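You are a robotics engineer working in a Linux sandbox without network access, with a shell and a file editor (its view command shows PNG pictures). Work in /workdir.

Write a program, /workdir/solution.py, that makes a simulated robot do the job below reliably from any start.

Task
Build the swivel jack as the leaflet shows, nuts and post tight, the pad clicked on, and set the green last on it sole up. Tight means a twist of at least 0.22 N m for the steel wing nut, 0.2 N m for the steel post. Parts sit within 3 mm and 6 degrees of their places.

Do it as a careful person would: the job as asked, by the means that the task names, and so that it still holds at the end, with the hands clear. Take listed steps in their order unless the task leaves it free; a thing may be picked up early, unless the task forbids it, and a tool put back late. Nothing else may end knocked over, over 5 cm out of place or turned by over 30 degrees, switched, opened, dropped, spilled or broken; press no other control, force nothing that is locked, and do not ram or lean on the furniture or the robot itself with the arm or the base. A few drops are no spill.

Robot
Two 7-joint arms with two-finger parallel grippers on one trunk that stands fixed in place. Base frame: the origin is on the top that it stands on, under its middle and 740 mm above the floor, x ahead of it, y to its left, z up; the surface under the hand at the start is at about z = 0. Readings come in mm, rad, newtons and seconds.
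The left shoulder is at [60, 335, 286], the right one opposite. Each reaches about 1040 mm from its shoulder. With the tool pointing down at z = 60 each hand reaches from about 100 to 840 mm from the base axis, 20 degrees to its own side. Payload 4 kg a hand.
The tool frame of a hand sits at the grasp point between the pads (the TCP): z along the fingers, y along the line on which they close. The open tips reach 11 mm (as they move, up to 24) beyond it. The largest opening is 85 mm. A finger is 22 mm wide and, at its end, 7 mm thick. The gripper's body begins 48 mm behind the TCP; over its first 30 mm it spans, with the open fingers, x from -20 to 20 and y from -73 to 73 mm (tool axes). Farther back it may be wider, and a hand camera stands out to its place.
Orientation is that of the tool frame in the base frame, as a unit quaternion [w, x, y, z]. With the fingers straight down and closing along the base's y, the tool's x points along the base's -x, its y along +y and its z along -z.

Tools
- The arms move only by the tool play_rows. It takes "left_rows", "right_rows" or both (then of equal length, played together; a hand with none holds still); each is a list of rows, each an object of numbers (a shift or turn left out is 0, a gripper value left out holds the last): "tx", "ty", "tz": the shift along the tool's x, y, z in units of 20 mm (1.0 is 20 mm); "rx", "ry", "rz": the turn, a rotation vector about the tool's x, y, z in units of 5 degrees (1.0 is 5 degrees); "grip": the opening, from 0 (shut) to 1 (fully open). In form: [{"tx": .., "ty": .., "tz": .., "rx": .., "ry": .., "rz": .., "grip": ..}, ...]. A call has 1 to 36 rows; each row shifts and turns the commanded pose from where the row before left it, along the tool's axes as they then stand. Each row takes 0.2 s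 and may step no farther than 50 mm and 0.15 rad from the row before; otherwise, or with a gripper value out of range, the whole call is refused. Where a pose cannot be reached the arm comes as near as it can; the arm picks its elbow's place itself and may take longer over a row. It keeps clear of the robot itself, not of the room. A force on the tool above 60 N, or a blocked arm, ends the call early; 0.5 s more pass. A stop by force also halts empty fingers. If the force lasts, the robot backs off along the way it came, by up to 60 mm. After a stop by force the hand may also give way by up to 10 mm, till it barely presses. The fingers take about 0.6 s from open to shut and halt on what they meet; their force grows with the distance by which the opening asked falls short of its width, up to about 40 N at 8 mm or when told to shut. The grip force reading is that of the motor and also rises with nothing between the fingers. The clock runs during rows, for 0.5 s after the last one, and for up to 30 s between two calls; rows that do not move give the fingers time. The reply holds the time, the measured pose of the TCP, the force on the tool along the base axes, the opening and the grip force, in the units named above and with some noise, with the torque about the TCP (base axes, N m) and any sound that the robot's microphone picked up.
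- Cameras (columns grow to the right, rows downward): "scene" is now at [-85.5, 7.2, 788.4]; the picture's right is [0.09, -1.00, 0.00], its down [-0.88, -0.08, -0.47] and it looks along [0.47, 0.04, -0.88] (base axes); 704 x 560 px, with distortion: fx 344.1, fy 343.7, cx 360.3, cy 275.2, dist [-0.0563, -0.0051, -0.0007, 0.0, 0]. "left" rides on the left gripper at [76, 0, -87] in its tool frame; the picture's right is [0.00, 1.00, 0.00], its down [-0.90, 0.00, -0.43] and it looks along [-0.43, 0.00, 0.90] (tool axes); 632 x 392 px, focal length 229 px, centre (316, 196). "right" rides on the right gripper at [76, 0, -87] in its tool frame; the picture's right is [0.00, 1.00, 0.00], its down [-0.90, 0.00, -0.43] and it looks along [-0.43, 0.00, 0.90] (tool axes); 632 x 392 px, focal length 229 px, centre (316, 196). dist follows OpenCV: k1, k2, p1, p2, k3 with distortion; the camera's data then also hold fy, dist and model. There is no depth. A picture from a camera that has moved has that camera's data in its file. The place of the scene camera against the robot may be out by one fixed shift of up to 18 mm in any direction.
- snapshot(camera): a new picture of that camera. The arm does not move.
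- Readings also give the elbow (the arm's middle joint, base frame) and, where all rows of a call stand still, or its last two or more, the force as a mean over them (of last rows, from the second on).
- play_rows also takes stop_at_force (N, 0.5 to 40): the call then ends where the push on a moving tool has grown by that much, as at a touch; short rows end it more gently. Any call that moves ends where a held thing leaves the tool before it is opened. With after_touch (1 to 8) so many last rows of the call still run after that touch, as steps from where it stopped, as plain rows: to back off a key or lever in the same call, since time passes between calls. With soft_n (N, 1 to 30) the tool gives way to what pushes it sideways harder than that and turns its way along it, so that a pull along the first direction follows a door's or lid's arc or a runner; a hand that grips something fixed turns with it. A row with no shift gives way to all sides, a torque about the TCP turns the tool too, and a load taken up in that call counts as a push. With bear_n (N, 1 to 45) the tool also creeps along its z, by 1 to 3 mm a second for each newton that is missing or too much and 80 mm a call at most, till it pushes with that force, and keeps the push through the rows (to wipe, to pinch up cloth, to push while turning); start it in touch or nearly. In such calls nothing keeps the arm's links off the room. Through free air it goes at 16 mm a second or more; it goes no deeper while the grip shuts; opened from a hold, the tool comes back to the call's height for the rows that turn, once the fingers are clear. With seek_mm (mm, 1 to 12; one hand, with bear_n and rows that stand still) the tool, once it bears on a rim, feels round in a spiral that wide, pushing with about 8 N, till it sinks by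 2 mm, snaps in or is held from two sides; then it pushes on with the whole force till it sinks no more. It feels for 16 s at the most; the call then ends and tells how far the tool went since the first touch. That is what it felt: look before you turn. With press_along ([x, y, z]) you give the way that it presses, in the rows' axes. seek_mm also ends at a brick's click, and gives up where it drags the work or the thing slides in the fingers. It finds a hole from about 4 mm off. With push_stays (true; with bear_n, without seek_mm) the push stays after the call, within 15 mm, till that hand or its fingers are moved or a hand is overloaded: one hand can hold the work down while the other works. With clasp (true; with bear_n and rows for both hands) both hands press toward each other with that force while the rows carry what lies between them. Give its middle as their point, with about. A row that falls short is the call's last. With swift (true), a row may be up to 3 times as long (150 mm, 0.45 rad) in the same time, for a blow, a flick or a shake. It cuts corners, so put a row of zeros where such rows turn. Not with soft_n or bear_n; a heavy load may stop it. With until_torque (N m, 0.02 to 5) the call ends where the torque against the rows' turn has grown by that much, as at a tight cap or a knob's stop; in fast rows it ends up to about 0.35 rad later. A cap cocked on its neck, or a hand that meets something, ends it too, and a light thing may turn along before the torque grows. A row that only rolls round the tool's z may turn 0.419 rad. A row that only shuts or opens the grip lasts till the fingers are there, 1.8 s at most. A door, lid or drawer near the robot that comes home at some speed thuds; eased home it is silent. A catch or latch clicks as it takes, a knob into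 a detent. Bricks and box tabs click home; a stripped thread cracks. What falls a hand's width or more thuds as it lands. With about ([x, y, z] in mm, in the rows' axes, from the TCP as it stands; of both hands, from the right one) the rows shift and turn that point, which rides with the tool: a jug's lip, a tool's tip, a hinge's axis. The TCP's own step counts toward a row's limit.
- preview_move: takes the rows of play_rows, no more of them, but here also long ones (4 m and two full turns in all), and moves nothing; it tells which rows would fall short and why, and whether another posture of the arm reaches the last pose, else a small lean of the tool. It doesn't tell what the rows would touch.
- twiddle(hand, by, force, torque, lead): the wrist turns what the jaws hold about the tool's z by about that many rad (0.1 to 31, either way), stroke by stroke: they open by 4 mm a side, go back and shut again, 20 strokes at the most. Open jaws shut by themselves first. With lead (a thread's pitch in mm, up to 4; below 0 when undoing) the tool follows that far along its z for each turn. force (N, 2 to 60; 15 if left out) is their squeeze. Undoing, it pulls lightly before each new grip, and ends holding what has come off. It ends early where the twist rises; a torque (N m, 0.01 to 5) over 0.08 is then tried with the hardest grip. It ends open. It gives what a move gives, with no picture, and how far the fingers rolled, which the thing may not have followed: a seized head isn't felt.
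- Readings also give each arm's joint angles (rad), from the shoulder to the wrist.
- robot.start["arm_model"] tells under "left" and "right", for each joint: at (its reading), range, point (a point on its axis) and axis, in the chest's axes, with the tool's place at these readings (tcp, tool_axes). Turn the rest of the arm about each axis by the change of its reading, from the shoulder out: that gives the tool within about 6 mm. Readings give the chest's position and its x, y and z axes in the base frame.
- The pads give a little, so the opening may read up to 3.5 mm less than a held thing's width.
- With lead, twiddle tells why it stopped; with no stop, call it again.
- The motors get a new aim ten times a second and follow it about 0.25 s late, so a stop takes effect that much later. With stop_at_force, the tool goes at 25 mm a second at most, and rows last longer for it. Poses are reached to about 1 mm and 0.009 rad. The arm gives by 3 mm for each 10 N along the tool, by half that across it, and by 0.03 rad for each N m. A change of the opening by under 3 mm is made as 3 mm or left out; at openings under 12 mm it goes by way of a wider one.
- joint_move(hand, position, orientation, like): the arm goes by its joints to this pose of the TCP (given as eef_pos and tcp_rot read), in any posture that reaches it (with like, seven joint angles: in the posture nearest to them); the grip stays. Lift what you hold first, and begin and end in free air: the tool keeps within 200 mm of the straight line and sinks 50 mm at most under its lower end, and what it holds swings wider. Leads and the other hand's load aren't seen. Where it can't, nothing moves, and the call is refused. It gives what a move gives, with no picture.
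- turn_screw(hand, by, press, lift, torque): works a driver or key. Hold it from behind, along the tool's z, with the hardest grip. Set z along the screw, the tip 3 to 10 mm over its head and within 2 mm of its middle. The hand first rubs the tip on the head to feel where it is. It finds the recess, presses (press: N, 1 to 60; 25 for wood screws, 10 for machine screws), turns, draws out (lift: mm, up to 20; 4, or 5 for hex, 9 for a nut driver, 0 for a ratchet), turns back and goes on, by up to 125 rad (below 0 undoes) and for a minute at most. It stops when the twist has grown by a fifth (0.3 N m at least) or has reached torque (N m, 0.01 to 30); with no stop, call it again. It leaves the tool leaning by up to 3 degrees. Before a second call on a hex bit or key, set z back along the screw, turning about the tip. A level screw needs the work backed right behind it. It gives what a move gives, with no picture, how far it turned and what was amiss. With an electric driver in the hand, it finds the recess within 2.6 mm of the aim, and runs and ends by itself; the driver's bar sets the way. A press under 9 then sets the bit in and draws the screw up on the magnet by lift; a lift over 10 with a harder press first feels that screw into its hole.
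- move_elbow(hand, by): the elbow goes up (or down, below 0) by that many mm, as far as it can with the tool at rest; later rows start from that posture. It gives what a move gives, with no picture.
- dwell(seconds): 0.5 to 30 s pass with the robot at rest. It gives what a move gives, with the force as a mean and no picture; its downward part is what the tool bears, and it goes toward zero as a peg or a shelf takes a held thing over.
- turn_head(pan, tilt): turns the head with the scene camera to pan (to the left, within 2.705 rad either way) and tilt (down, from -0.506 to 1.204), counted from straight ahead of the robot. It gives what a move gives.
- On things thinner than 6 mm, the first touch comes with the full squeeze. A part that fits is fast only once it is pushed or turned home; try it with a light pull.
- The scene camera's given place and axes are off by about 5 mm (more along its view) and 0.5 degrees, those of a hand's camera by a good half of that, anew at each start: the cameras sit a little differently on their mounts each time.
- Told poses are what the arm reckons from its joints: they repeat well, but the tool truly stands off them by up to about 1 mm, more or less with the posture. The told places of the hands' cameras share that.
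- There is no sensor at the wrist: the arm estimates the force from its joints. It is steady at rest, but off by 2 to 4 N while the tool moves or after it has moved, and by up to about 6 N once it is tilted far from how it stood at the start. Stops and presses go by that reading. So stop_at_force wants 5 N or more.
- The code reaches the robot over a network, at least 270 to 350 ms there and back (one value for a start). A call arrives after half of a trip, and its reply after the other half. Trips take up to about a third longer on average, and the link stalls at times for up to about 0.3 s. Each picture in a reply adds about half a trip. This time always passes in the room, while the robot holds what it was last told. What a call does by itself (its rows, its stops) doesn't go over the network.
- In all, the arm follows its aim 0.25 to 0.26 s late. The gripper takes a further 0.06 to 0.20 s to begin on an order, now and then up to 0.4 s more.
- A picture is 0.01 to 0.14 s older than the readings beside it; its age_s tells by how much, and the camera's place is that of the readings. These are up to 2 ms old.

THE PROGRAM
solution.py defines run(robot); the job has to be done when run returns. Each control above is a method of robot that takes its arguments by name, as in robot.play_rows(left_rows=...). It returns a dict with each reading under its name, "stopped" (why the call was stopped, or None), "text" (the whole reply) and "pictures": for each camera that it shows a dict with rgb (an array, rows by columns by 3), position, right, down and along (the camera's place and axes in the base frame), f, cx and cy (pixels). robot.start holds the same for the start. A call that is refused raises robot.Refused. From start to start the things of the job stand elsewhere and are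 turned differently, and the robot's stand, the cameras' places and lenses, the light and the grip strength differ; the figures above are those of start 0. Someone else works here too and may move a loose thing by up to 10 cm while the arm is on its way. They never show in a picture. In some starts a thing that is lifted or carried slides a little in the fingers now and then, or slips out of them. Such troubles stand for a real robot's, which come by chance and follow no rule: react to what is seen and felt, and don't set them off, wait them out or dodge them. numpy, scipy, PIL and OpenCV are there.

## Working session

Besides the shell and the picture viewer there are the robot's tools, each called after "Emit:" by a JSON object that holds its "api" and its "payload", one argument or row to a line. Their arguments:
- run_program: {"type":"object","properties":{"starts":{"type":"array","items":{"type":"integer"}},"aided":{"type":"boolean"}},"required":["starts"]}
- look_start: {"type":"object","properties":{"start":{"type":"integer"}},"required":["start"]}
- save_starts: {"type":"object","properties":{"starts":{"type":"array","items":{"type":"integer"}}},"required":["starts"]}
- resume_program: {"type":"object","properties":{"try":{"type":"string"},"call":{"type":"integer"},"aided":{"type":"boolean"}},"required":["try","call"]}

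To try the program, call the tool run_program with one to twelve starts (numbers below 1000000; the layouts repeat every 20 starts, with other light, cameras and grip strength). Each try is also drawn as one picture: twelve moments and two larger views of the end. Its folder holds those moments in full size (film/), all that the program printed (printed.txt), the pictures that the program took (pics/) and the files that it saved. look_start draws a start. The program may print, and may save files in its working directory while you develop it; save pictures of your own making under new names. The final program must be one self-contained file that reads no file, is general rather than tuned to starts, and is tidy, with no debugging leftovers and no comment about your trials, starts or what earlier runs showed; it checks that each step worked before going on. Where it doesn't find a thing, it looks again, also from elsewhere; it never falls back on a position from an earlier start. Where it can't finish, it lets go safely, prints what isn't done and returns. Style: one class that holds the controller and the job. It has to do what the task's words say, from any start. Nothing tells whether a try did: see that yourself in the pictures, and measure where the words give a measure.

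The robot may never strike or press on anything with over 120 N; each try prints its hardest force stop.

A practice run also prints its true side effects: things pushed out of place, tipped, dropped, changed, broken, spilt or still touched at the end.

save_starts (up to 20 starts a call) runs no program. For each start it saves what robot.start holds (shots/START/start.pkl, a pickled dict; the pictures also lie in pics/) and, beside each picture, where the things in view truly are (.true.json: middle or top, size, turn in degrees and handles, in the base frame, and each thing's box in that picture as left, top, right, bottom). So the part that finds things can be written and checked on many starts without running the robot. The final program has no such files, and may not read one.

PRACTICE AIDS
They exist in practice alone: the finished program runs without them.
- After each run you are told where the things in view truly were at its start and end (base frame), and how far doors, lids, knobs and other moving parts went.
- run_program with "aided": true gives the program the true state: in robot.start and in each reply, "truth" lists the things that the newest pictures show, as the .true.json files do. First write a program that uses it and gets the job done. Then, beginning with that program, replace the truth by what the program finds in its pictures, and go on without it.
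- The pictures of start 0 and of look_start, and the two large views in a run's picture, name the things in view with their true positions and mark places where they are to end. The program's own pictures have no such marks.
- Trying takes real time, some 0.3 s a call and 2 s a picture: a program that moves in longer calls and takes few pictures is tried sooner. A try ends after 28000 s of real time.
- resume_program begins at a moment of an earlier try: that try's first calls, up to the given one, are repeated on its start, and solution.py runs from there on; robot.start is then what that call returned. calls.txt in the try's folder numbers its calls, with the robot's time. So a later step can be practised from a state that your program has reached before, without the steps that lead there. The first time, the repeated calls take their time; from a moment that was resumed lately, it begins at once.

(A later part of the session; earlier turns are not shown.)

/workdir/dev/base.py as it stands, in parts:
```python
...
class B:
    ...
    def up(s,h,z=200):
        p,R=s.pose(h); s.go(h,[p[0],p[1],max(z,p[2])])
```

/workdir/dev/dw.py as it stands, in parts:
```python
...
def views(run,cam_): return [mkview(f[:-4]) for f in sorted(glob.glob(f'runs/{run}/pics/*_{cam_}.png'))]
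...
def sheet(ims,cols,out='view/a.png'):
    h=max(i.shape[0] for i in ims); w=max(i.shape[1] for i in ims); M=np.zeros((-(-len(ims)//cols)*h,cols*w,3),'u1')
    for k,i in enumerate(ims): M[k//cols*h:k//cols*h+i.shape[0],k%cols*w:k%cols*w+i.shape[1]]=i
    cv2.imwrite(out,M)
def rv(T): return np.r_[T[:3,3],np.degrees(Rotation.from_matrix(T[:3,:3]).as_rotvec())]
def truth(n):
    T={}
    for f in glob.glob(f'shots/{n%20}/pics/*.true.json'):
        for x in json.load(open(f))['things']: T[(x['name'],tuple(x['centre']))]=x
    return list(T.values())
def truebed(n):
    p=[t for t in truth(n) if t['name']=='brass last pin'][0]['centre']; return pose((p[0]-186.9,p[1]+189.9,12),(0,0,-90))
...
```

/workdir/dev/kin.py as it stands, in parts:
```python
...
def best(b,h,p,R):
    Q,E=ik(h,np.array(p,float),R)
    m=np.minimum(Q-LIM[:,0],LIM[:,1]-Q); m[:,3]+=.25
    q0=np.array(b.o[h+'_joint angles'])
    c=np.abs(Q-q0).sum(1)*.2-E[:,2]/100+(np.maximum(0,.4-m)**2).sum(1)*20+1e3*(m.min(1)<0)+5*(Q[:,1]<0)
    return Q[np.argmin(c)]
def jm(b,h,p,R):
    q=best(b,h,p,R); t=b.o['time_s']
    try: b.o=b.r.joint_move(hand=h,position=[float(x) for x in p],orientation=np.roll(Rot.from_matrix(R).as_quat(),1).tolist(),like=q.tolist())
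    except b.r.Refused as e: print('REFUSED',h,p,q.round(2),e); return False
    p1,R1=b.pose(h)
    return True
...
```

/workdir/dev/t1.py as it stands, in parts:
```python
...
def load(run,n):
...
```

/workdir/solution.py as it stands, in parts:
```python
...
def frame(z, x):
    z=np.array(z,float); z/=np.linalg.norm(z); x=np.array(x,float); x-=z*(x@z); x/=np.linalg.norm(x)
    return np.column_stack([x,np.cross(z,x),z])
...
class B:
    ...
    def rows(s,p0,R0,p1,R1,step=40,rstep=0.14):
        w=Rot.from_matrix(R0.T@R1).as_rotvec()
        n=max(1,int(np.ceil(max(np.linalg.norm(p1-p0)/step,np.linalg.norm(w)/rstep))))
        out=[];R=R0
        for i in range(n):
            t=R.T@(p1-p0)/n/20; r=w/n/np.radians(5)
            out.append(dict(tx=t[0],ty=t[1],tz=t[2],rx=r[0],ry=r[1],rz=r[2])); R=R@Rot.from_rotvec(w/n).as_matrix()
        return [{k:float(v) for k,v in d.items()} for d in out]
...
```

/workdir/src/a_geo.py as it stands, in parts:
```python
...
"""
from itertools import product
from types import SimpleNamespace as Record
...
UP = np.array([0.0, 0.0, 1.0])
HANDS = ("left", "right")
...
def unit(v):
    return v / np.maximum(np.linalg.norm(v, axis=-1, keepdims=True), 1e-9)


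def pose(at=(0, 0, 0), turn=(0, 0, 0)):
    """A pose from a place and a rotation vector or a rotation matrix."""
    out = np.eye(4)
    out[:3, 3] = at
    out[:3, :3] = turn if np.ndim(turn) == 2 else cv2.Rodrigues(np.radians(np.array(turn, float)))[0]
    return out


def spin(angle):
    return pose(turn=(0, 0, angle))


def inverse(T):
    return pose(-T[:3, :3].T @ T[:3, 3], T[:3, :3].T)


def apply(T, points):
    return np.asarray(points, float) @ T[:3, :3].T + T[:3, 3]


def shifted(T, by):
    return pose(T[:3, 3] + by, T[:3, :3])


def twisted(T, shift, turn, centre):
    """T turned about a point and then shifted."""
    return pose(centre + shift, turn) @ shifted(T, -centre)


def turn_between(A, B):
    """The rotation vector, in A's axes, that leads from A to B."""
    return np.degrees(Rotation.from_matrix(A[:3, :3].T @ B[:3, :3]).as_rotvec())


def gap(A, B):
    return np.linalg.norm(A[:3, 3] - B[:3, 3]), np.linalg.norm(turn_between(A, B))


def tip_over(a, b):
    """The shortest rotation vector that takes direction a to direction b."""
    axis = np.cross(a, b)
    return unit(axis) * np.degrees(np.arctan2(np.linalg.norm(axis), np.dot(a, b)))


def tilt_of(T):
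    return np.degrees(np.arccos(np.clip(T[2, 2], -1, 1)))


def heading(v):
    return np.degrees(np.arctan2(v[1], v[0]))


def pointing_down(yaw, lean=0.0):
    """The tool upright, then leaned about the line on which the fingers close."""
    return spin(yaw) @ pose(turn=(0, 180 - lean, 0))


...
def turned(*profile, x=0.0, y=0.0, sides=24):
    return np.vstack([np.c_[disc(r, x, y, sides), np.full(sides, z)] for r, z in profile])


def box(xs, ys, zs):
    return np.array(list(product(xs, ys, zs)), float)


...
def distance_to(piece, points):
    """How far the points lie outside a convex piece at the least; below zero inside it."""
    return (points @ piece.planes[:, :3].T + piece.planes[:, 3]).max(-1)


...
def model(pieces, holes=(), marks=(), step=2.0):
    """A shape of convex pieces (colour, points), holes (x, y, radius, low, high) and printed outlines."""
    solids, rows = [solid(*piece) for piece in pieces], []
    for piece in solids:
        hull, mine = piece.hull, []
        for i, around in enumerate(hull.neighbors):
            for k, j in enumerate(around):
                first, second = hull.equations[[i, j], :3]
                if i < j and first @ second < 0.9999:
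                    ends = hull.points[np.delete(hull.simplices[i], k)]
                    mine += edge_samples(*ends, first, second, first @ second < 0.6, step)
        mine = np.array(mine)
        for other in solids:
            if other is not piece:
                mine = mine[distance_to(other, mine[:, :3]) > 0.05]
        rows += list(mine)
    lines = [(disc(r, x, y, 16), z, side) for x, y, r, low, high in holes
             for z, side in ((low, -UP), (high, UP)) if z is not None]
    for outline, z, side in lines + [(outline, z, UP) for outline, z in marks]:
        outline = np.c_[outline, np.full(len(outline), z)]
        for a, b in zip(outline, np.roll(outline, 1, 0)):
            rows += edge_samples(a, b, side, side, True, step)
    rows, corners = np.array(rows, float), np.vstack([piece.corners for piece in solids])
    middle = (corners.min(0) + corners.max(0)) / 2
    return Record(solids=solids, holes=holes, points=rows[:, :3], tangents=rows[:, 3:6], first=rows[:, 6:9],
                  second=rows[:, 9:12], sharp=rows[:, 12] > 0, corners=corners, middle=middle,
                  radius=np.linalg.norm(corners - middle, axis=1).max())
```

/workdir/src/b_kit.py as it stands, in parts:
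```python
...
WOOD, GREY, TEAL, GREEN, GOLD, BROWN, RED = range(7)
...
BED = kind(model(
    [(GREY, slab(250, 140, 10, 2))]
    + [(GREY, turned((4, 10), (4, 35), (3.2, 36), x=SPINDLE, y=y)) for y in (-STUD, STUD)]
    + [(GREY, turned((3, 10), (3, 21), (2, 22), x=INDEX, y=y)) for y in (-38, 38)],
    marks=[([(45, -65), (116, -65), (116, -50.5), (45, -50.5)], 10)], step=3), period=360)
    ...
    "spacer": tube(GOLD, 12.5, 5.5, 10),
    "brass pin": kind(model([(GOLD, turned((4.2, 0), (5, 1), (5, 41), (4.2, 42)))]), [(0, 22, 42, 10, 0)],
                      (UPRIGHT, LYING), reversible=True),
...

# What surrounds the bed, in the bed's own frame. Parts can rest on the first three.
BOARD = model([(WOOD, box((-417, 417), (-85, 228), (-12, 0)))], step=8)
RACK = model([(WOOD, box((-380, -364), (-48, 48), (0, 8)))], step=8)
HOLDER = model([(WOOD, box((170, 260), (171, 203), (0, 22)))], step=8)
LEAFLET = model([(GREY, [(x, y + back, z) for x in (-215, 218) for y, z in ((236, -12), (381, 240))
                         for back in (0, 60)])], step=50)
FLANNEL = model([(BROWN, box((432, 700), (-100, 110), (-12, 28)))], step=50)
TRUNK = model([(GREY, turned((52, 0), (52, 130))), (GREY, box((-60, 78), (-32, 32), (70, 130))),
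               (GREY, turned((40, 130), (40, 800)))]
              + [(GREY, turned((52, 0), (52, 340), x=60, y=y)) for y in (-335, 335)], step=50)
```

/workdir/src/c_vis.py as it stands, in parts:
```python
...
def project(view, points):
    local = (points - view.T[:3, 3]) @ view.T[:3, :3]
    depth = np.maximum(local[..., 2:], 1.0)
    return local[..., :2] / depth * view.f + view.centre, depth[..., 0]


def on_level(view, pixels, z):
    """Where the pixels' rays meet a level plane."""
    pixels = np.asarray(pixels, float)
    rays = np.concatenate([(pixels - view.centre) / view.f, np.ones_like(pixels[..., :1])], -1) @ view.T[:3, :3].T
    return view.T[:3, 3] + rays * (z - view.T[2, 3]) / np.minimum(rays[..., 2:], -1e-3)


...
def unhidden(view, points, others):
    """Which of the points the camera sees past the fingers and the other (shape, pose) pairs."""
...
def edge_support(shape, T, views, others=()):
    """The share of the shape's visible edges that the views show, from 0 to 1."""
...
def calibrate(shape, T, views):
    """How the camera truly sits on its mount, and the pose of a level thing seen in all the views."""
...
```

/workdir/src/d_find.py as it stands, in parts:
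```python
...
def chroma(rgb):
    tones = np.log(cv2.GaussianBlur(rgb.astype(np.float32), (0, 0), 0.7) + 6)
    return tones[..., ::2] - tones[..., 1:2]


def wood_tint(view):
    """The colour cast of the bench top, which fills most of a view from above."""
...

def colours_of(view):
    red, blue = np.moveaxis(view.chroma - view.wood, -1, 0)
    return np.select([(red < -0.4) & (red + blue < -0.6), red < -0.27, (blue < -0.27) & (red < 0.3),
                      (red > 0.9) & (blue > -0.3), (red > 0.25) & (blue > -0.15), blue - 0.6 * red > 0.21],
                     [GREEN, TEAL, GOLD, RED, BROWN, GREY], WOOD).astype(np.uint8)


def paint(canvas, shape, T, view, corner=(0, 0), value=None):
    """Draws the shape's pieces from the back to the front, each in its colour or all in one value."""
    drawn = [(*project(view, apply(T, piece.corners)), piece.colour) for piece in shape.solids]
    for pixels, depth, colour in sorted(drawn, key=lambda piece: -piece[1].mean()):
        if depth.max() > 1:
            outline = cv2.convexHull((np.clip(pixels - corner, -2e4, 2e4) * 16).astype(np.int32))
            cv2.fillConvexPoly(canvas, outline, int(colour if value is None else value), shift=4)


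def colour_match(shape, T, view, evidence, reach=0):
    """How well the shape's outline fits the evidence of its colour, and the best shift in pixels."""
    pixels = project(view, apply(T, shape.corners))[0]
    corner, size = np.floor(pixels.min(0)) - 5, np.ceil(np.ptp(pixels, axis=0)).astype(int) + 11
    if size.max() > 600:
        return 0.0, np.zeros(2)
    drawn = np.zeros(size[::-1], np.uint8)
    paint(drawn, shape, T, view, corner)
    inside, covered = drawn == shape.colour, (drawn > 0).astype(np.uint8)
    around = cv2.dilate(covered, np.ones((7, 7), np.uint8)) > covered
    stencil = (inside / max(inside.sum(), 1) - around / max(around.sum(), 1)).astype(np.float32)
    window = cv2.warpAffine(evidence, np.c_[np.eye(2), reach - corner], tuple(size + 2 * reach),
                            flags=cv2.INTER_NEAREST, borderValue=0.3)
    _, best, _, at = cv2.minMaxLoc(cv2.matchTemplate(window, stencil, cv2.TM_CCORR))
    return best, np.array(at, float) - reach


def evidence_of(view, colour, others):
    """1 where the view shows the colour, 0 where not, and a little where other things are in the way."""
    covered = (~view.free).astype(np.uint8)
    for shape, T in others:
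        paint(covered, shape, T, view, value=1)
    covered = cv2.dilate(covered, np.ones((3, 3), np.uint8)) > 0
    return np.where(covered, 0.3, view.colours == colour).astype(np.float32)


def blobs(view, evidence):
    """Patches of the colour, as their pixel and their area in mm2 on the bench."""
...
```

View /workdir/view/a.png

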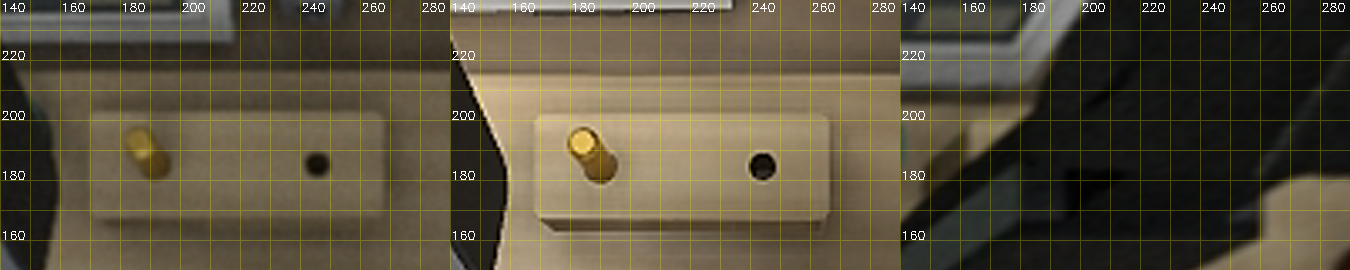

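```bash
cd /workdir; python3 - <<'EOF'
import re
s=open('src/b_kit.py').read()
s=s[:s.index('# What surrounds the bed')]+'''# What surrounds the bed, in the bed's own frame. Parts can rest on the first three.
BOARD = model([(WOOD, box((-419, 419), (-82.5, 226), (-12, 0)))], step=50)
RACK = model([(WOOD, box((-380, -364), (-46, 45), (0, 8)))], step=50)
HOLDER = model([(WOOD, box((168, 268), (169, 205), (0, 18)))], step=50)
LEAFLET = model([(GREY, [(x, y + back, z) for x in (-225, 228) for y, z in ((234, -12), (379, 240))
                         for back in (0, 60)]), (GREY, box((-900, 900), (420, 500), (-12, 900)))], step=500)
FLANNEL = model([(BROWN, box((434, 700), (-100, 110), (-12, 28)))], step=500)
TRUNK = model([(GREY, turned((52, 0), (52, 130), sides=12)), (GREY, box((-60, 78), (-25, 36), (70, 130))),
               (GREY, turned((40, 130), (40, 800), sides=12))]
              + [(GREY, turned((52, 0), (52, 340), x=60, y=y, sides=12)) for y in (-335, 335)], step=500)


'''
open('src/b_kit.py','w').write(s)
s=open('src/d_find.py').read()
a=s.index('def colour_match'); b=s.index('def evidence_of')
s=s[:a]+'''def colour_match(shape, T, view, evidence, reach=0):
    """How well the shape's outline fits the evidence of its colour, and the best shift in pixels."""
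    corners = apply(T, shape.corners)
    pixels = project(view, corners)[0]
    corner, size = np.floor(pixels.min(0)) - 5, np.ceil(np.ptp(pixels, axis=0)).astype(int) + 11
    if size.max() > 700:
        return 0.0, np.zeros(2)
    drawn = np.zeros(size[::-1], np.uint8)
    paint(drawn, shape, T, view, corner)
    inside, covered = (drawn == shape.colour).astype(np.float32), (drawn > 0).astype(np.uint8)
    if shape.colour == GREY:  # steel mirrors the wood except where it faces up
        top = np.full(size[::-1], 0.15, np.float32)
        fill(top, pixels[corners[:, 2] > corners[:, 2].max() - 9 * np.sin(np.radians(tilt_of(T))) - 1] - corner, 1)
        inside *= top
    for x, y, radius, low, high in shape.holes:
        z = high if T[2, 2] > 0 else low
        if z is not None:
            fill(inside, project(view, apply(T, turned((radius, z), x=x, y=y, sides=12)))[0] - corner, 0)
    around = cv2.dilate(covered, np.ones((7, 7), np.uint8)) > covered
    stencil = (inside / max(inside.sum(), 1) - around / max(around.sum(), 1)).astype(np.float32)
    window = cv2.warpAffine(evidence, np.c_[np.eye(2), reach - corner], tuple(size + 2 * reach),
                            flags=cv2.INTER_NEAREST, borderValue=0.3)
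    _, best, _, at = cv2.minMaxLoc(cv2.matchTemplate(window, stencil, cv2.TM_CCORR))
    return max(best, 0.0), np.array(at, float) - reach


'''+s[b:]
a=s.index('def paint'); b=s.index('def colour_match')
s=s[:a]+'''def fill(canvas, pixels, value):
    outline = cv2.convexHull((np.clip(pixels, -2e4, 2e4) * 16).astype(np.int32))
    cv2.fillConvexPoly(canvas, outline, value, shift=4)


def paint(canvas, shape, T, view, corner=(0, 0), value=None):
    """Draws the shape's pieces from the back to the front, each in its colour or all in one value."""
    drawn = [(*project(view, apply(T, piece.corners)), piece.colour) for piece in shape.solids]
    for pixels, depth, colour in sorted(drawn, key=lambda piece: -piece[1].mean()):
        if depth.max() > 1:
            fill(canvas, pixels - corner, colour if value is None else value)


'''+s[b:]
open('src/d_find.py','w').write(s)
s=open('src/a_geo.py').read()
s=s.replace("from itertools import product","from functools import lru_cache\nfrom itertools import product")
s=s.replace('''                  second=rows[:, 9:12], sharp=rows[:, 12] > 0, corners=corners, middle=middle,
                  radius=np.linalg.norm(corners - middle, axis=1).max())

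''','''                  second=rows[:, 9:12], sharp=rows[:, 12] > 0, corners=corners, middle=middle,
                  radius=np.linalg.norm(corners - middle, axis=1).max(), skin=np.vstack([corners, rows[:, :3]]))


def clearance(shape, T, others, enough=10.0):
    """The least gap between a shape and the bench or the other (shape, pose) pairs, up to `enough`."""
    points, back = apply(T, shape.skin), inverse(T)
    low, high = points.min(0), points.max(0)
    least = min(enough, low[2])
    for other, place in others:
        corners = apply(place, other.corners)
        start, end = corners.min(0) - enough, corners.max(0) + enough
        if (start < high).all() and (end > low).all():
            close = apply(inverse(place), points[((points > start) & (points < end)).all(1)])
            corners = apply(back, corners[((corners > low - enough) & (corners < high + enough)).all(1)])
            for pieces, inside in ((other.solids, close), (shape.solids, corners)):
                if len(inside):
                    least = min(least, *(distance_to(piece, inside).min() for piece in pieces))
    return least

''')
open('src/a_geo.py','w').write(s)
EOF
cat > src/e_arm.py <<'EOF'
# ---------------------------------------------------------------- the arms and hands

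SHOULDERS = {"left": np.array([60.0, 335.0, 286.0]), "right": np.array([60.0, -335.0, 286.0])}
UPPER_ARM, FOREARM, WRIST = 420.8, 314.4, 309.5
JOINT_RANGE = np.array([[-3.05, -2.19, -3.05, 0.04, -3.05, -2.04, -3.05], [3.05, 2.19, 3.05, 2.53, 3.05, 2.04, 3.05]])
CAMERA = np.array([76.0, 0.0, -87.0])
FULLY_OPEN = 85.0


def finger_tip(width):
    """How far the tips reach beyond the TCP at this opening."""
    return np.sqrt(57.15 ** 2 - (width / 2 - 5.8) ** 2) - 32.8


@lru_cache(maxsize=None)
def hand_model(width):
    half, tip, knuckle = width / 2, finger_tip(width), 65 + width / 8.5
    finger = [(half, tip), (half + 7, tip), (half + 13, tip - 30), (half, tip - 38)]
    links = [(half + 3, tip - 38), (half + 16, tip - 28), (half + 35, tip - 40), (knuckle, -57), (knuckle, -85),
             (12, -85), (12, -60)]
    pieces = [[(x, side * y, z) for y, z in outline for x in (-thick, thick)]
              for outline, thick in ((finger, 11), (links, 20)) for side in (-1, 1)]
    pieces += [np.vstack([box((-20, 20), (-42, 42), (-45,)), turned((42, -66), (42, -160), sides=12)]),
               turned((50, -160), (50, -360), sides=12), box((44, 102), (-19, 19), (-130, -72)),
               box((-60, -30), (-28, 28), (-118, -68)), box((30, 85), (-49, 49), (-162, -124))]
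    shape = model([(GREY, piece) for piece in pieces], step=9)
    shape.in_view = Record(solids=shape.solids[:5])
    return shape


def hand_shape(width):
    return hand_model(int(np.clip(round(width), 0, FULLY_OPEN)))


def euler_pairs(M):
    """Both z-y-z angle triples of each rotation."""
    a, c = np.arctan2(M[:, 1, 2], M[:, 0, 2]), np.arctan2(M[:, 2, 1], -M[:, 2, 0])
    b = np.arccos(np.clip(M[:, 2, 2], -1, 1))
    both = np.stack([np.c_[a, b, c], np.c_[a + np.pi, -b, c + np.pi]], 1)
    return (both + np.pi) % (2 * np.pi) - np.pi


def postures(hand, T):
    """Joint angles that put the tool at T, each with a strain that grows toward limits and a low elbow."""
    span = T[:3, 3] - WRIST * T[:3, 2] - SHOULDERS[hand]
    length = np.linalg.norm(span)
    if not 252 < length < UPPER_ARM + FOREARM - 12:
        return np.zeros((1, 7)), np.array([np.inf])
    way, swivel = span / length, np.radians(np.arange(-60.0, 61, 15))[:, None]
    along = (UPPER_ARM ** 2 - FOREARM ** 2 + length ** 2) / (2 * length)
    high = unit(UP - way * way[2])
    out = np.cos(swivel) * high + np.sin(swivel) * np.cross(way, high)
    elbow = way * along + np.sqrt(UPPER_ARM ** 2 - along ** 2) * out
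    upper, fore, hinge = elbow / UPPER_ARM, (span - elbow) / FOREARM, np.cross(out, way)
    first, second = (np.stack([np.cross(hinge, link), hinge, link], -1) for link in (upper, fore))
    joints = np.zeros((len(swivel), 2, 2, 7))
    joints[..., :3] = euler_pairs(first)[:, :, None]
    joints[..., 3] = np.arccos(upper[0] @ fore[0])
    joints[..., 4:] = euler_pairs(second.transpose(0, 2, 1) @ (T[:3, :3] * (-1, -1, 1)))[:, None]
    side = 1 if hand == "left" else -1
    joints = joints.reshape(-1, 7) * (-side, 1, side, 1, side, 1, side)
    room = np.minimum(joints - JOINT_RANGE[0], JOINT_RANGE[1] - joints)
    strain = (10 * np.maximum(0, 0.5 - room - 0.25 * np.eye(7)[3]) ** 2).sum(1) + np.repeat(swivel ** 2, 4)
    strain += 2 * np.maximum(0, np.abs(joints[:, [2, 4]]) - 1.4).sum(1)
    return joints, np.where(room.min(1) > 0.03, strain, np.inf)


def strain_at(hand, *poses):
    return max(postures(hand, T)[1].min() for T in poses)


def wrapped(angle):
    return (angle + 180) % 360 - 180


def yaw_between(A, B):
    """The turn about the vertical that brings A nearest to B."""
    R = B[:3, :3] @ A[:3, :3].T
    return np.degrees(np.arctan2(R[1, 0] - R[0, 1], R[0, 0] + R[1, 1]))


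def bearing(hand, T):
    return heading(T[:3, 3] - WRIST * T[:3, 2] - SHOULDERS[hand])


def winding(hand, T):
    """About how far the wrist is rolled from the middle of its range, where the camera faces outward."""
    return wrapped(yaw_between(pointing_down(180), T) - bearing(hand, T))


def between(A, B, step=45.0, turn_step=8.0, yaw=None):
    """Poses from A (left out) to B on a straight line, turning by `yaw` about the vertical on the way."""
    yaw = yaw_between(A, B) if yaw is None else yaw
    rest, shift = turn_between(spin(yaw) @ A, B), B[:3, 3] - A[:3, 3]
    count = max(1, int(np.ceil(max(np.linalg.norm(shift) / step, (abs(yaw) + np.linalg.norm(rest)) / turn_step))))
    return [pose(A[:3, 3] + t * shift, (spin(t * yaw) @ A @ pose(turn=t * rest))[:3, :3])
            for t in np.arange(1, count + 1) / count]


def rows_through(poses):
    """The rows of play_rows that lead from the first pose through the others."""
    steps = [np.r_[(inverse(A) @ B)[:3, 3] / 20, turn_between(A, B) / 5] for A, B in zip(poses, poses[1:])]
    return [dict(zip(("tx", "ty", "tz", "rx", "ry", "rz"), step.round(5).tolist())) for step in steps]


def viewing(point, yaw, lean, distance):
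    """The tool's pose from which its camera sees the point well clear of the fingers."""
    T = pointing_down(yaw, lean)
    return shifted(T, point - apply(T, CAMERA + distance * unit(np.array([-0.25, 0.0, 1.0]))))


EOF
cat > dev/t3.py <<'EOF'
exec(open('/workdir/dev/dw.py').read())
for h in HANDS:
    for yaw in (180,90,-90,10):
        T=shifted(pointing_down(yaw),(400,100*(1 if h=='left' else -1),60)); Q,s=postures(h,T); print(h,yaw,round(winding(h,T)),Q[s.argmin()],s.min().round(2))
t=time.time(); [postures('left',T) for _ in range(100)]; print(time.time()-t, len(hand_shape(40).skin))
ims=[]
V=views('009_start4','left'); 
st=pickle.load(open('shots/4/start.pkl','rb')); q=st['left_tcp_rot']; T=pose(st['left_eef_pos'],Rotation.from_quat(q[1:]+q[:1]).as_matrix())
m,_=calibrate(BED,truebed(4),V[1:]); v=V[0]; v.T=v.told@m
def ov(v,T,w):
    c=np.zeros((392,632),'u1'); paint(c,hand_shape(w).in_view,T,v,value=1); im=(255*(v.rgb[:,:,::-1]/255.)**.6).astype('u1'); im[c!=cv2.erode(c,np.ones((3,3)))]=(255,0,255); return im
ims.append(ov(v,T,85))
print(glob.glob('runs/006_start0/pics/*.png'), st['pictures']['scene'].keys(), st['pictures']['left'].keys())
sheet(ims,3)
EOF
rm -f view/a.png; python3 dev/t3.py; tail -22 runs/006_start0/solution.py
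```

```text
left 180 35 [ 0.6   0.61  0.    1.95  0.    0.58 -0.6 ] 0.0
left 90 -55 [0.6  0.61 0.   1.95 0.   0.58 0.97] 0.0
left -90 125 [ 0.6   0.61  0.    1.95  0.    0.58 -2.18] 0.0
left 10 -135 [0.6  0.61 0.   1.95 0.   0.58 2.36] 0.0
right 180 -35 [ 0.6   0.61 -0.    1.95 -0.    0.58 -0.6 ] 0.0
right 90 -125 [ 0.6   0.61 -0.    1.95 -0.    0.58 -2.18] 0.0
right -90 55 [ 0.6   0.61 -0.    1.95 -0.    0.58  0.97] 0.0
right 10 155 [ 0.3   0.65 -0.43  1.95  0.44  0.64  2.3 ] 0.07
0.019711017608642578 987
['runs/006_start0/pics/004_right.png', 'runs/006_start0/pics/000_scene.png', 'runs/006_start0/pics/015_right.png', 'runs/006_start0/pics/000_left.png', 'runs/006_start0/pics/036_left.png', 'runs/006_start0/pics/019_right.png', 'runs/006_start0/pics/011_left.png', 'runs/006_start0/pics/021_right.png', 'runs/006_start0/pics/000_right.png', 'runs/006_start0/pics/033_left.png', 'runs/006_start0/pics/026_right.png', 'runs/006_start0/pics/007_right.png', 'runs/006_start0/pics/031_scene.png', 'runs/006_start0/pics/016_left.png', 'runs/006_start0/pics/010_right.png', 'runs/006_start0/pics/043_scene.png'] dict_keys(['position', 'right', 'down', 'along', 'f', 'cx', 'cy', 'fy', 'dist', 'model', 'age_s', 'rgb']) dict_keys(['position', 'right', 'down', 'along', 'f', 'cx', 'cy', 'age_s', 'rgb'])
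def run(robot):
    np.set_printoptions(suppress=True,linewidth=200)
    b=B(robot); L='left';Rr='right'
    jm(b,L,[350,170,200],down(0))
    jm(b,Rr,[350,-120,220],frame([0,1,-.1],[0,0,1]))
    b.snap(Rr)
    jm(b,L,[350,120,200],down(90)); b.snap(Rr)
    b.go(L,b.pose(L)[0],grip=40); b.go(L,b.pose(L)[0]); print(b.o['left_gripper_width']); b.snap(Rr); b.snap(L)
    b.go(L,b.pose(L)[0],grip=0); b.go(L,b.pose(L)[0]); print(b.o['left_gripper_width']); b.snap(Rr); b.snap(L)
    jm(b,L,[350,120,200],down(0)); b.snap(Rr)
    jm(b,L,[350,120,120],down(0)); b.snap(Rr)
    b.go(L,[350,120,250],grip=85)
    jm(b,L,[250,650,300],down(60))
    jm(b,Rr,[300,-100,220],frame([-1,.3,-.4],[0,0,1])); b.snap(Rr)
    jm(b,Rr,[330,-200,300],down(0))
    jm(b,Rr,[250,-650,300],down(-60)); b.snap('scene')
    jm(b,L,[120,230,250],frame([-.4,-1,-.5],[0,0,1])); b.snap(L)
    jm(b,L,[250,50,250],frame([-1,-.4,-.5],[0,0,1])); b.snap(L)
    jm(b,L,[350,120,250],down(0))
    for p in ([150,-100,200],[120,-200,200],[40,-180,150],[15,-203,100]):
        jm(b,L,p,down(-60))
    b.snap('scene')
```

View /workdir/view/a.png

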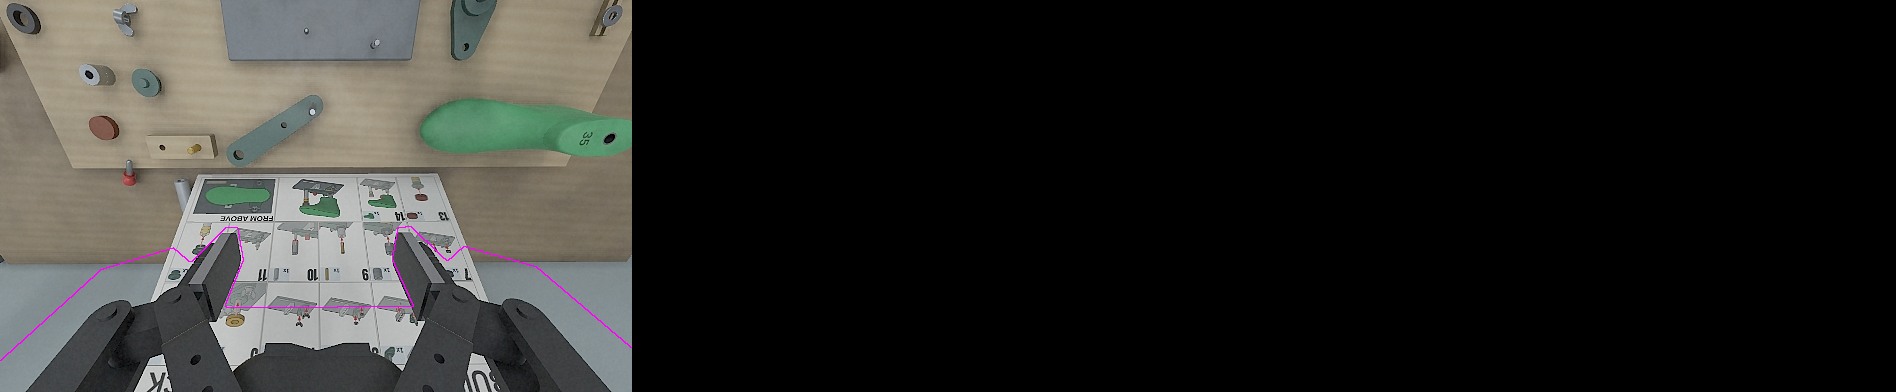

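```bash
cd /workdir; sed -i 's/box((-20, 20), (-42, 42), (-45,))/box((-20, 20), (-42, 42), (-47,))/' src/e_arm.py; cat > src/g_class.py <<'EOF'
class JackBuilder:
    """The controller for both arms, and the job. A step that cannot be done raises RuntimeError."""

    def __init__(self, robot):
        self.robot, self.reading = robot, robot.start
        self.mount = {camera: np.eye(4) for camera in (*HANDS, "scene")}
        self.wood = {}
        self.fixtures, self.supports = [(TRUNK, np.eye(4))], []
        self.bed, self.things = None, []
        self.held = dict.fromkeys(HANDS)

    # ------------------------------------------------------------ readings and moves

    def tool(self, hand):
        turn = Rotation.from_quat(np.roll(self.reading[hand + "_tcp_rot"], -1))
        return pose(self.reading[hand + "_eef_pos"], turn.as_matrix())

    def width(self, hand):
        return self.reading[hand + "_gripper_width"]

    def call(self, control, **arguments):
        self.reading = getattr(self.robot, control)(**arguments)
        return self.reading["stopped"]

    def play(self, hand, rows, **options):
        """Plays the rows; returns why they were stopped, if they were."""
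        for first in range(0, len(rows), 36):
            stopped = self.call("play_rows", **{hand + "_rows": rows[first:first + 36]}, **options)
            if stopped:
                return stopped
        return None

    def glide(self, hand, goal, step=20.0, **options):
        start = self.tool(hand)
        return self.play(hand, rows_through([start, *between(start, goal, step)]), **options)

    def rise(self, hand, by, step=20.0):
        return self.glide(hand, shifted(self.tool(hand), by * UP), step)

    def set_opening(self, hand, width):
        self.play(hand, [{"grip": float(np.clip(width / FULLY_OPEN, 0, 1))}])

    def obstacles(self, *but):
        return self.fixtures + [(thing.shape, thing.T) for thing in self.things
                                if thing.hand is None and not any(thing is other for other in but)]

    def room(self, hand, T, enough):
        """The clearance of the hand, with what it holds, if it stood at T."""
        others, thing = self.obstacles(), self.held[hand]
        least = clearance(hand_shape(self.width(hand)), T, others, enough)
        return min(least, clearance(thing.shape, T @ thing.in_hand, others, enough)) if thing else least

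    def routes(self, hand, goal):
        """Clear ways to the goal, the lowest first: up, across and down again."""
        start, heavy = self.tool(hand), self.held[hand] and self.held[hand].shape.radius > 100
        pace = (25.0, 5.0) if heavy else (45.0, 8.0)
        needed = min(20.0, *(self.room(hand, T, 21) - 0.5 for T in (start, goal)))
        for extra, by_middle in product((0, 35, 70, 120, 180, 250), (False, True)):
            height = max(start[2, 3], goal[2, 3]) + extra
            corners = [start, *(shifted(T, (height - T[2, 3]) * UP) for T in (start, goal)), goal]
            if by_middle:
                outward = unit((start[:3, 3] + goal[:3, 3] - 2 * SHOULDERS[hand]) * (1, 1, 0) + (150, 0, 0))
                halves = between(*corners[1:3], 1e9, abs(self.unwound(hand, start, goal)) / 2 + 90,
                                 self.unwound(hand, start, goal))
                corners.insert(2, shifted(halves[0], (corners[1][:3, 3] + corners[2][:3, 3]) / 2
                                          + 130 * outward - halves[0][:3, 3]))
            way = [start]
            for A, B in zip(corners, corners[1:]):
                if max(gap(A, B)) > 0.01:
                    way += between(A, B, *pace, self.unwound(hand, A, B))
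            if all(strain_at(hand, T) < np.inf or T is start for T in way) and all(
                    self.room(hand, T, 21) >= (20 if T[2, 3] > height - 1 and extra else needed) for T in way[1:]):
                yield way

    @staticmethod
    def unwound(hand, A, B):
        """The turn about the vertical from A to B that keeps the wrist within its range."""
        short = yaw_between(A, B)
        roll = winding(hand, B) - winding(hand, A) + wrapped(bearing(hand, B) - bearing(hand, A))
        return short + 360 * round((roll - short) / 360)

    def in_reach(self, hand, way):
        rows = rows_through(way)
        stride = -(-len(rows) // 36)
        rows = rows_through([*way[:-1:stride], way[-1]])
        return "every row is in reach" in self.robot.preview_move(**{hand + "_rows": rows})["text"]

    def travel(self, hand, goal, then=(), opening=None):
        """Goes through free air to the goal, in a posture that also reaches the poses `then`."""
        for way in islice(self.routes(hand, goal), 2):
            if len(way) == 1 or self.in_reach(hand, [*way, *then]):
                rows = rows_through(way) or [{}]
                if opening is not None:
                    rows[0]["grip"] = float(min(opening / FULLY_OPEN, 1))
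                if self.play(hand, rows):
                    return False
                if max(gap(self.tool(hand), goal)) < 4:
                    return True
                break
        return self.swing(hand, goal, then, opening)

    def swing(self, hand, goal, then=(), opening=None):
        """Goes to the goal by a joint move high above the bench, which may change the arm's posture."""
        above = shifted(goal, max(0, 260 - goal[2, 3]) * UP)
        joints, strain = postures(hand, above)
        if strain.min() == np.inf:
            return False
        strain = strain + 0.1 * np.abs(joints - self.reading[hand + "_joint angles"]).sum(1)
        if self.tool(hand)[2, 3] < 250:
            self.rise(hand, 260 - self.tool(hand)[2, 3], 40)
        try:
            if self.call("joint_move", hand=hand, position=above[:3, 3].tolist(), like=joints[strain.argmin()].tolist(),
                         orientation=np.roll(Rotation.from_matrix(above[:3, :3]).as_quat(), 1).tolist()):
                return False
        except self.robot.Refused:
            return False
        if opening is not None:
            self.set_opening(hand, opening)
        if not self.in_reach(hand, [self.tool(hand), goal, *then]):
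            return False
        return not self.glide(hand, goal, 35) and max(gap(self.tool(hand), goal)) < 4

    def park(self, hand):
        side = 1 if hand == "left" else -1
        rest = shifted(pointing_down(180 + 20 * side), (400, 560 * side, 290))
        if gap(self.tool(hand), rest)[0] > 30:
            self.travel(hand, rest)

    def make_way(self, hand):
        self.park(HANDS[hand == "left"])

    # ------------------------------------------------------------ looking

    def view_of(self, camera, picture):
        rgb, centre = np.ascontiguousarray(picture["rgb"]), np.array([picture["cx"], picture["cy"]]) - 0.5
        axes = np.column_stack([picture["right"], picture["down"], picture["along"]])
        told = pose(picture["position"], Rotation.from_matrix(axes).as_matrix())
        if "dist" in picture:
            lens = np.array([[picture["f"], 0, centre[0]], [0, picture["f"], centre[1]], [0, 0, 1]])
            rgb = cv2.undistort(rgb, lens, np.array(picture["dist"], float))
        view = Record(told=told, T=told @ self.mount[camera], f=picture["f"], centre=centre, chroma=chroma(rgb),
                      tones=cv2.GaussianBlur(np.sqrt(rgb.astype(np.float32) / 255), (0, 0), 0.6))
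        fingers = np.zeros(rgb.shape[:2], np.uint8)
        if camera in HANDS:
            paint(fingers, hand_shape(self.width(camera)).in_view, self.tool(camera), view, value=1)
        view.free = cv2.dilate(fingers, np.ones((5, 5), np.uint8)) == 0
        if camera not in self.wood:
            self.wood[camera] = wood_tint(view)
        view.colours = colours_of(view.chroma - self.wood[camera])
        return view

    def look(self, camera):
        return self.view_of(camera, self.robot.snapshot(camera=camera)["pictures"][camera])

    def look_at(self, hand, point, yaws=None, distance=270.0, leans=(-20, 0, -35, 15)):
        """A view of the point from one of these sides, or None if the hand gets to none."""
        now = yaw_between(pointing_down(0), self.tool(hand))
        options = []
        for (i, yaw), (k, lean) in product(enumerate(yaws or now + np.array([0, 30, -30, 60, -60, 100, -100, 180])),
                                           enumerate(leans)):
            T = viewing(point, yaw, lean, distance)
            options.append((strain_at(hand, T) + 0.3 * i + 0.3 * k + 9 * (abs(winding(hand, T)) > 155), T))
        options = [T for cost, T in sorted(options, key=lambda option: option[0])
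                   if cost < np.inf and self.room(hand, T, 25) >= 25]
        for T in options[:3]:
            if self.travel(hand, T, opening=None if self.held[hand] else FULLY_OPEN):
                return self.look(hand)
        return None

    def floor_under(self, points, margin=0.0, sunk=False):
        """The height of the bench, the board or whatever else bears at each point."""
        level = np.zeros(len(points))
        for shape, T in self.supports[:-1] if sunk else self.supports:
            top = shape.solids[0].corners
            over = (np.abs(apply(inverse(T), points) - shape.middle)[:, :2] < np.ptp(top, axis=0)[:2] / 2 + margin)
            level = np.maximum(level, over.all(1) * (T[2, 3] + top[:, 2].max()))
        return level

    def settled(self, shape, T):
        """T lowered or raised until the shape rests on what is under it."""
        points = apply(T, shape.skin)
        in_holder = shape is KINDS["brass pin"] and tilt_of(T) < 10
        return shifted(T, (self.floor_under(points, -1.0, in_holder) - points[:, 2]).max() * UP)

    def likeness(self, shape, T, views, others):
        """How well colour and edges in the views speak for the shape at T, from 0 to 1."""
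        colour = [colour_match(shape, T, view, evidence_of(view, shape.colour, others), 1)[0] for view in views]
        return np.mean(colour) * edge_support(shape, T, views, others) if views else 0.0

    def showing(self, shape, T, views, others, count=3):
        """The nearest of the views that show most of the shape."""
        points = apply(T, shape.skin[::7])
        scored = [(np.linalg.norm(view.T[:3, 3] - T[:3, 3]) / share ** 2, view) for view in views
                  for share in [unhidden(view, points, others).mean()] if share > 0.45]
        return [view for _, view in sorted(scored, key=lambda pair: pair[0])[:count]]

    def measure(self, shape, T, views, others, thorough=False):
        """The likeness and the pose of a loose part near T: flat on its floor, or else leaning."""
        flat = T
        for reaches in ((6, 4), (3, 2, 2)):
            flat = self.settled(shape, self.levelled(shape, flat))
            flat = fit(shape, flat, views, (9, 9, 0.1, 0.1, 0.1, 20), reaches, others)
        found = [(1.1 * self.likeness(shape, flat, views, others), flat)]
        if len(views) > 1:
            starts = [T]
            if thorough:
                starts += [self.settled(shape, twisted(flat, 0, spin(way)[:3, 0] * lean * 25 / max(25, shape.radius / 2),
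                                                       apply(flat, shape.middle)))
                           for way in range(0, 360, 90) for lean in (28, 58)]
            for start in starts:
                leaning = fit(shape, start, views, (9, 9, 6, 20, 20, 20), (7, 5, 4, 3, 2, 2), others)
                if abs(self.settled(shape, leaning)[2, 3] - leaning[2, 3]) < 3.5:
                    found.append((self.likeness(shape, leaning, views, others), leaning))
        return max(found, key=lambda pair: pair[0])

    @staticmethod
    def levelled(shape, T):
        """T tipped into the nearest way in which the shape rests on a flat floor."""
        ups = [T[:3, :3] @ pose(turn=rest)[2, :3] for rest in shape.rests]
        if not shape.period:
            across = unit(UP - T[2, 2] * T[:3, 2])
            ups = [pose(turn=rest)[2, 2] * T[:3, 2] + abs(pose(turn=rest)[2, 0]) * across for rest in shape.rests]
        elif shape.period == 180:
            ups += [T[:3, :3] @ (pose(turn=rest)[2, :3] * (-1, -1, 1)) for rest in shape.rests]
        return twisted(T, 0, tip_over(max(ups, key=lambda up: up[2]), UP), apply(T, shape.middle))

    def guesses(self, shape, view, evidence, pixel):
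        """The likeliest resting poses of the shape over a patch of its colour."""
        found = []
        for rest in shape.rests:
            span = shape.period if rest == UPRIGHT else 180 if shape.reversible else 360
            for yaw in range(0, max(span, 1), 20 if shape.radius < 40 else 10):
                T = spin(yaw) @ pose(turn=rest)
                body = shape.solids[0].corners.mean(0)
                for _ in range(2):
                    centre = apply(T, body)
                    T = self.settled(shape, shifted(T, on_level(view, pixel, centre[2]) - centre))
                centre = apply(T, body)
                at, depth = project(view, centre)
                score, shift = colour_match(shape, T, view, evidence, int(min(shape.radius, 30) * view.f / depth))
                found.append((score, shifted(T, on_level(view, at + shift, centre[2]) - centre)))
        return [T for score, T in sorted(found, key=lambda pair: -pair[0])[:2] if score > 0.35]

    def spot(self, names, views):
        """Adds the named parts to the known things wherever the views show them."""
        for colour in (GREEN, TEAL, RED, BROWN, GOLD, GREY):
            wanted = [name for name in names if KINDS[name].colour == colour]
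            others, patches, found = self.obstacles(), [], []
            for view in views if wanted else ():
                evidence = evidence_of(view, colour, others)
                for pixel, area in blobs(view, evidence):
                    at = on_level(view, pixel, 20)
                    if 40 < area < 30000 and (np.abs(at[:2] - (280, 100)) < (380, 700)).all():
                        patches.append((np.linalg.norm(at - view.T[:3, 3]) / area ** 0.25, at, area, pixel, view, evidence))
            tried = []
            for _, at, area, pixel, view, evidence in sorted(patches, key=lambda patch: patch[0]):
                if sum(np.linalg.norm(at - earlier) < 25 for earlier in tried) < 2:
                    tried.append(at)
                    for name in set(wanted):
                        shape = KINDS[name]
                        if 0.07 < area / shape.radius ** 2 < 7:
                            for T in self.guesses(shape, view, evidence, pixel):
                                seen = self.showing(shape, T, views, others)
                                if seen:
                                    found.append((*self.measure(shape, T, seen, others), name, seen))
            for score, T, name, seen in sorted(found, key=lambda entry: -entry[0]):
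                shape = KINDS[name]
                if name in wanted and score > 0.08 and not any(
                        np.linalg.norm(apply(T, shape.middle) - apply(thing.T, thing.shape.middle)) < 18
                        for thing in self.things if thing.hand is None):
                    score, T = max((score, T), self.measure(shape, T, seen, others, score < 0.4), key=lambda pair: pair[0])
                    if score > 0.16:
                        wanted.remove(name)
                        self.things.append(Record(name=name, shape=shape, T=T, views=seen, score=score,
                                                  hand=None, built=False))

    def missing(self):
        known = [thing.name for thing in self.things]
        return [name for name in KINDS for _ in range(1 + (name in PAIRS) - known.count(name))]

    def find_bed(self, view):
        """The bed's pose from the patch of its size and colour, or None."""
        evidence, found = evidence_of(view, GREY, ()), [(0.12, None)]
        for pixel, area in blobs(view, evidence):
            if 15000 < area < 70000:
                turns = [shifted(spin(yaw), on_level(view, pixel, 22) - 10 * UP) for yaw in range(0, 180, 10)]
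                T = max(turns, key=lambda T: colour_match(BED, T, view, evidence)[0])
                for end in (0, 180):
                    T = fit(BED, T @ spin(end), [view], (30, 30, 0.1, 0.1, 0.1, 10), (12, 8, 5, 3, 2))
                    label = project(view, apply(T, [(x, -58, 10) for x in range(50, 112, 4)]))[0]
                    shine = cv2.remap(view.tones, *label.T[:, None].astype(np.float32), cv2.INTER_LINEAR).mean()
                    found.append((self.likeness(BED, T, [view], ()) + 0.2 * (shine - 0.7), T))
        return max(found, key=lambda pair: pair[0])[1]

    def set_out(self, T):
        """Lays out the bed and what stands around it."""
        self.bed = Record(name="bed", shape=BED, T=T, hand=None, built=True)
        self.things = [self.bed]
        self.supports = [(shape, T) for shape in (BOARD, BED, RACK, HOLDER)]
        self.fixtures = [(TRUNK, np.eye(4))] + [(shape, T) for shape in (BOARD, RACK, HOLDER, LEAFLET, FLANNEL)]

EOF
sed -i 's/from itertools import product/from itertools import islice, product/' src/a_geo.py
python3 - <<'EOF'
s=open('/workdir/src/d_find.py').read()
s=s.replace('''def colours_of(view):
    red, blue = np.moveaxis(view.chroma - view.wood, -1, 0)''','''def colours_of(tints):
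    """The colour of each pixel, from its tint against the wood's."""
    red, blue = np.moveaxis(tints, -1, 0)''')
s=s.replace('''    for shape, T in others:
        paint(covered, shape, T, view, value=1)
''','''    for shape, T in others:
        if shape.solids[0].colour != WOOD:
            paint(covered, shape, T, view, value=1)
''')
open('/workdir/src/d_find.py','w').write(s)
EOF
sed -i 's/\[a-f\]_/[a-h]_/' dev/dw.py
cat > dev/t4.py <<'EOF'
exec(open('/workdir/dev/dw.py').read())
NAMES={'spindle foot':'spindle foot','steel washer':'washer','index block':'index block','brass bearing ring':'bearing ring','swivel arm':'swivel arm','black collar':'collar','brass last pin':'brass pin','red index pin':'index pin','long toe sleeve':'sleeve','yellow spacer':'spacer','toe saddle':'saddle','green last':'last','steel wing nut':'wing nut','steel post':'post','rubber toe pad':'pad'}
def offline(run,n):
    st=pickle.load(open(f'shots/{n}/start.pkl','rb')); J=JackBuilder(Record(start=st)); V=[]
    for h in HANDS:
        M=inverse(J.view_of(h,st['pictures'][h]).told)@J.tool(h); J.wood.pop(h); mine=[]
        for f in sorted(glob.glob(f'runs/{run}_start{n}/pics/*_{h}.png'))[1:]:
            c=cam.load(f[:-4]); T=pose(c['position'],Rotation.from_matrix(np.column_stack([c['right'],c['down'],c['along']])).as_matrix())@M
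            J.tool=lambda hand,T=T:T; v=J.view_of(h,c); v.rgb=c['rgb']; v.name=f; mine.append(v); del J.tool
        J.mount[h],B=calibrate(BED,truebed(n),mine); V+=mine
    J.set_out(B); return J,V
def compare(J,n):
    out=[]
    for t in truth(n):
        if t['name'] not in NAMES: continue
        c=[(np.linalg.norm(apply(x.T,x.shape.middle)-t['centre']),x) for x in J.things if x.name==NAMES[t['name']]]
        if not c: out.append(f"{t['name']} MISSING {t['centre']}"); continue
        d,x=min(c,key=lambda a:a[0]); tl=tilt_of(x.T)
        if d>2.5 or abs(tl-t['tilt'])>5 or x.score<.3: out.append(f"{x.name} d{d:.1f} tilt {tl:.0f}/{t['tilt']} s{x.score:.2f}")
    return out
if __name__=='__main__':
    for n in range(20):
        st=pickle.load(open(f'shots/{n}/start.pkl','rb')); J=JackBuilder(Record(start=st)); v=J.view_of('scene',st['pictures']['scene']); T=J.find_bed(v)
        print(n,None if T is None else (rv(T)-rv(truebed(n)))[[0,1,5]].round(),end='; ')
    print()
    for n in map(int,sys.argv[1:]):
        J,V=offline('009',n); t=time.time(); J.spot(J.missing(),V); print(n,'%.1fs'%(time.time()-t),'missing',J.missing(),compare(J,n))
EOF
python3 dev/t4.py 1 2 3 4 5 7 8 11
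```

```text
0 [10. -5. -0.]; 1 [-6. 21. -1.]; 2 [14. 18.  0.]; 3 [-6.  5.  0.]; 4 [21.  9.  0.]; 5 [ 8.  4. -0.]; 6 [9. 9. 0.]; 7 [16. -8.  1.]; 8 [-6. -2.  0.]; 9 [  4. -13.  -0.]; 10 [  0. -15.   1.]; 11 [16. 10.  0.]; 12 [-13.   4.   0.]; 13 [ 7. 13.  0.]; 14 [-10.   4.  -0.]; 15 [ 1. -7. -0.]; 16 [10. -7.  0.]; 17 [ 6. 13.  0.]; 18 [-10.   4.   0.]; 19 [12. -8. -0.]; 
1 17.4s missing ['saddle', 'pad', 'index pin'] ['brass pin d1.3 tilt 0/0 s0.25', 'red index pin MISSING [384.0, -153.0, 21.0]', 'toe saddle MISSING [416.0, -83.0, 23.0]', 'last d0.9 tilt 0/0 s0.19', 'wing nut d1.2 tilt 97/90 s0.39']
2 20.4s missing ['last', 'index pin', 'sleeve'] ['brass pin d0.3 tilt 0/0 s0.22', 'red index pin MISSING [492.0, -191.0, 21.0]', 'long toe sleeve MISSING [481.0, -36.0, 41.0]', 'saddle d2.5 tilt 2/0 s0.26', 'green last MISSING [459.0, 377.0, 66.0]', 'wing nut d0.8 tilt 89/90 s0.26', 'wing nut d1.0 tilt 88/90 s0.23']
3 18.1s missing ['last', 'saddle'] ['washer d2.1 tilt 2/0 s0.27', 'washer d2.0 tilt 2/0 s0.30', 'index block d2.9 tilt 12/13 s0.26', 'index pin d1.8 tilt 90/90 s0.19', 'sleeve d1.2 tilt 90/90 s0.17', 'toe saddle MISSING [502.0, -245.0, 23.0]', 'green last MISSING [502.0, 475.0, 66.0]']
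4 17.2s missing ['last', 'index pin', 'sleeve'] ['brass pin d0.8 tilt 0/0 s0.20', 'red index pin MISSING [483.0, -160.0, 15.0]', 'long toe sleeve MISSING [530.0, -80.0, 10.0]', 'saddle d0.5 tilt 0/0 s0.30', 'green last MISSING [409.0, 427.0, 66.0]', 'wing nut d0.3 tilt 89/90 s0.23', 'wing nut d1.1 tilt 92/90 s0.29']
5 18.2s missing ['last', 'index pin'] ['brass pin d6.3 tilt 0/0 s0.23', 'red index pin MISSING [395.0, 27.0, 21.0]', 'saddle d0.8 tilt 29/32 s0.22', 'green last MISSING [406.0, 499.0, 66.0]']
7 18.9s missing [] ['washer d2.4 tilt 6/0 s0.36', 'index block d10.8 tilt 0/17 s0.23', 'collar d2.8 tilt 1/0 s0.28', 'brass pin d1.4 tilt 0/0 s0.22', 'index pin d0.9 tilt 90/90 s0.19', 'sleeve d2.2 tilt 1/0 s0.23', 'saddle d6.7 tilt 0/0 s0.18', 'last d3.2 tilt 1/0 s0.19', 'wing nut d0.8 tilt 88/90 s0.20', 'wing nut d2.0 tilt 91/90 s0.27']
8 18.3s missing ['last', 'sleeve'] ['swivel arm d1.3 tilt 0/0 s0.28', 'brass pin d5.3 tilt 0/0 s0.20', 'index pin d0.7 tilt 90/90 s0.29', 'long toe sleeve MISSING [420.0, -290.0, 41.0]', 'green last MISSING [453.0, 507.0, 66.0]']
11 16.7s missing ['last', 'index pin'] ['brass pin d1.8 tilt 0/0 s0.26', 'red index pin MISSING [454.0, -164.0, 21.0]', 'saddle d11.7 tilt 58/66 s0.18', 'green last MISSING [475.0, 531.0, 66.0]']
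```

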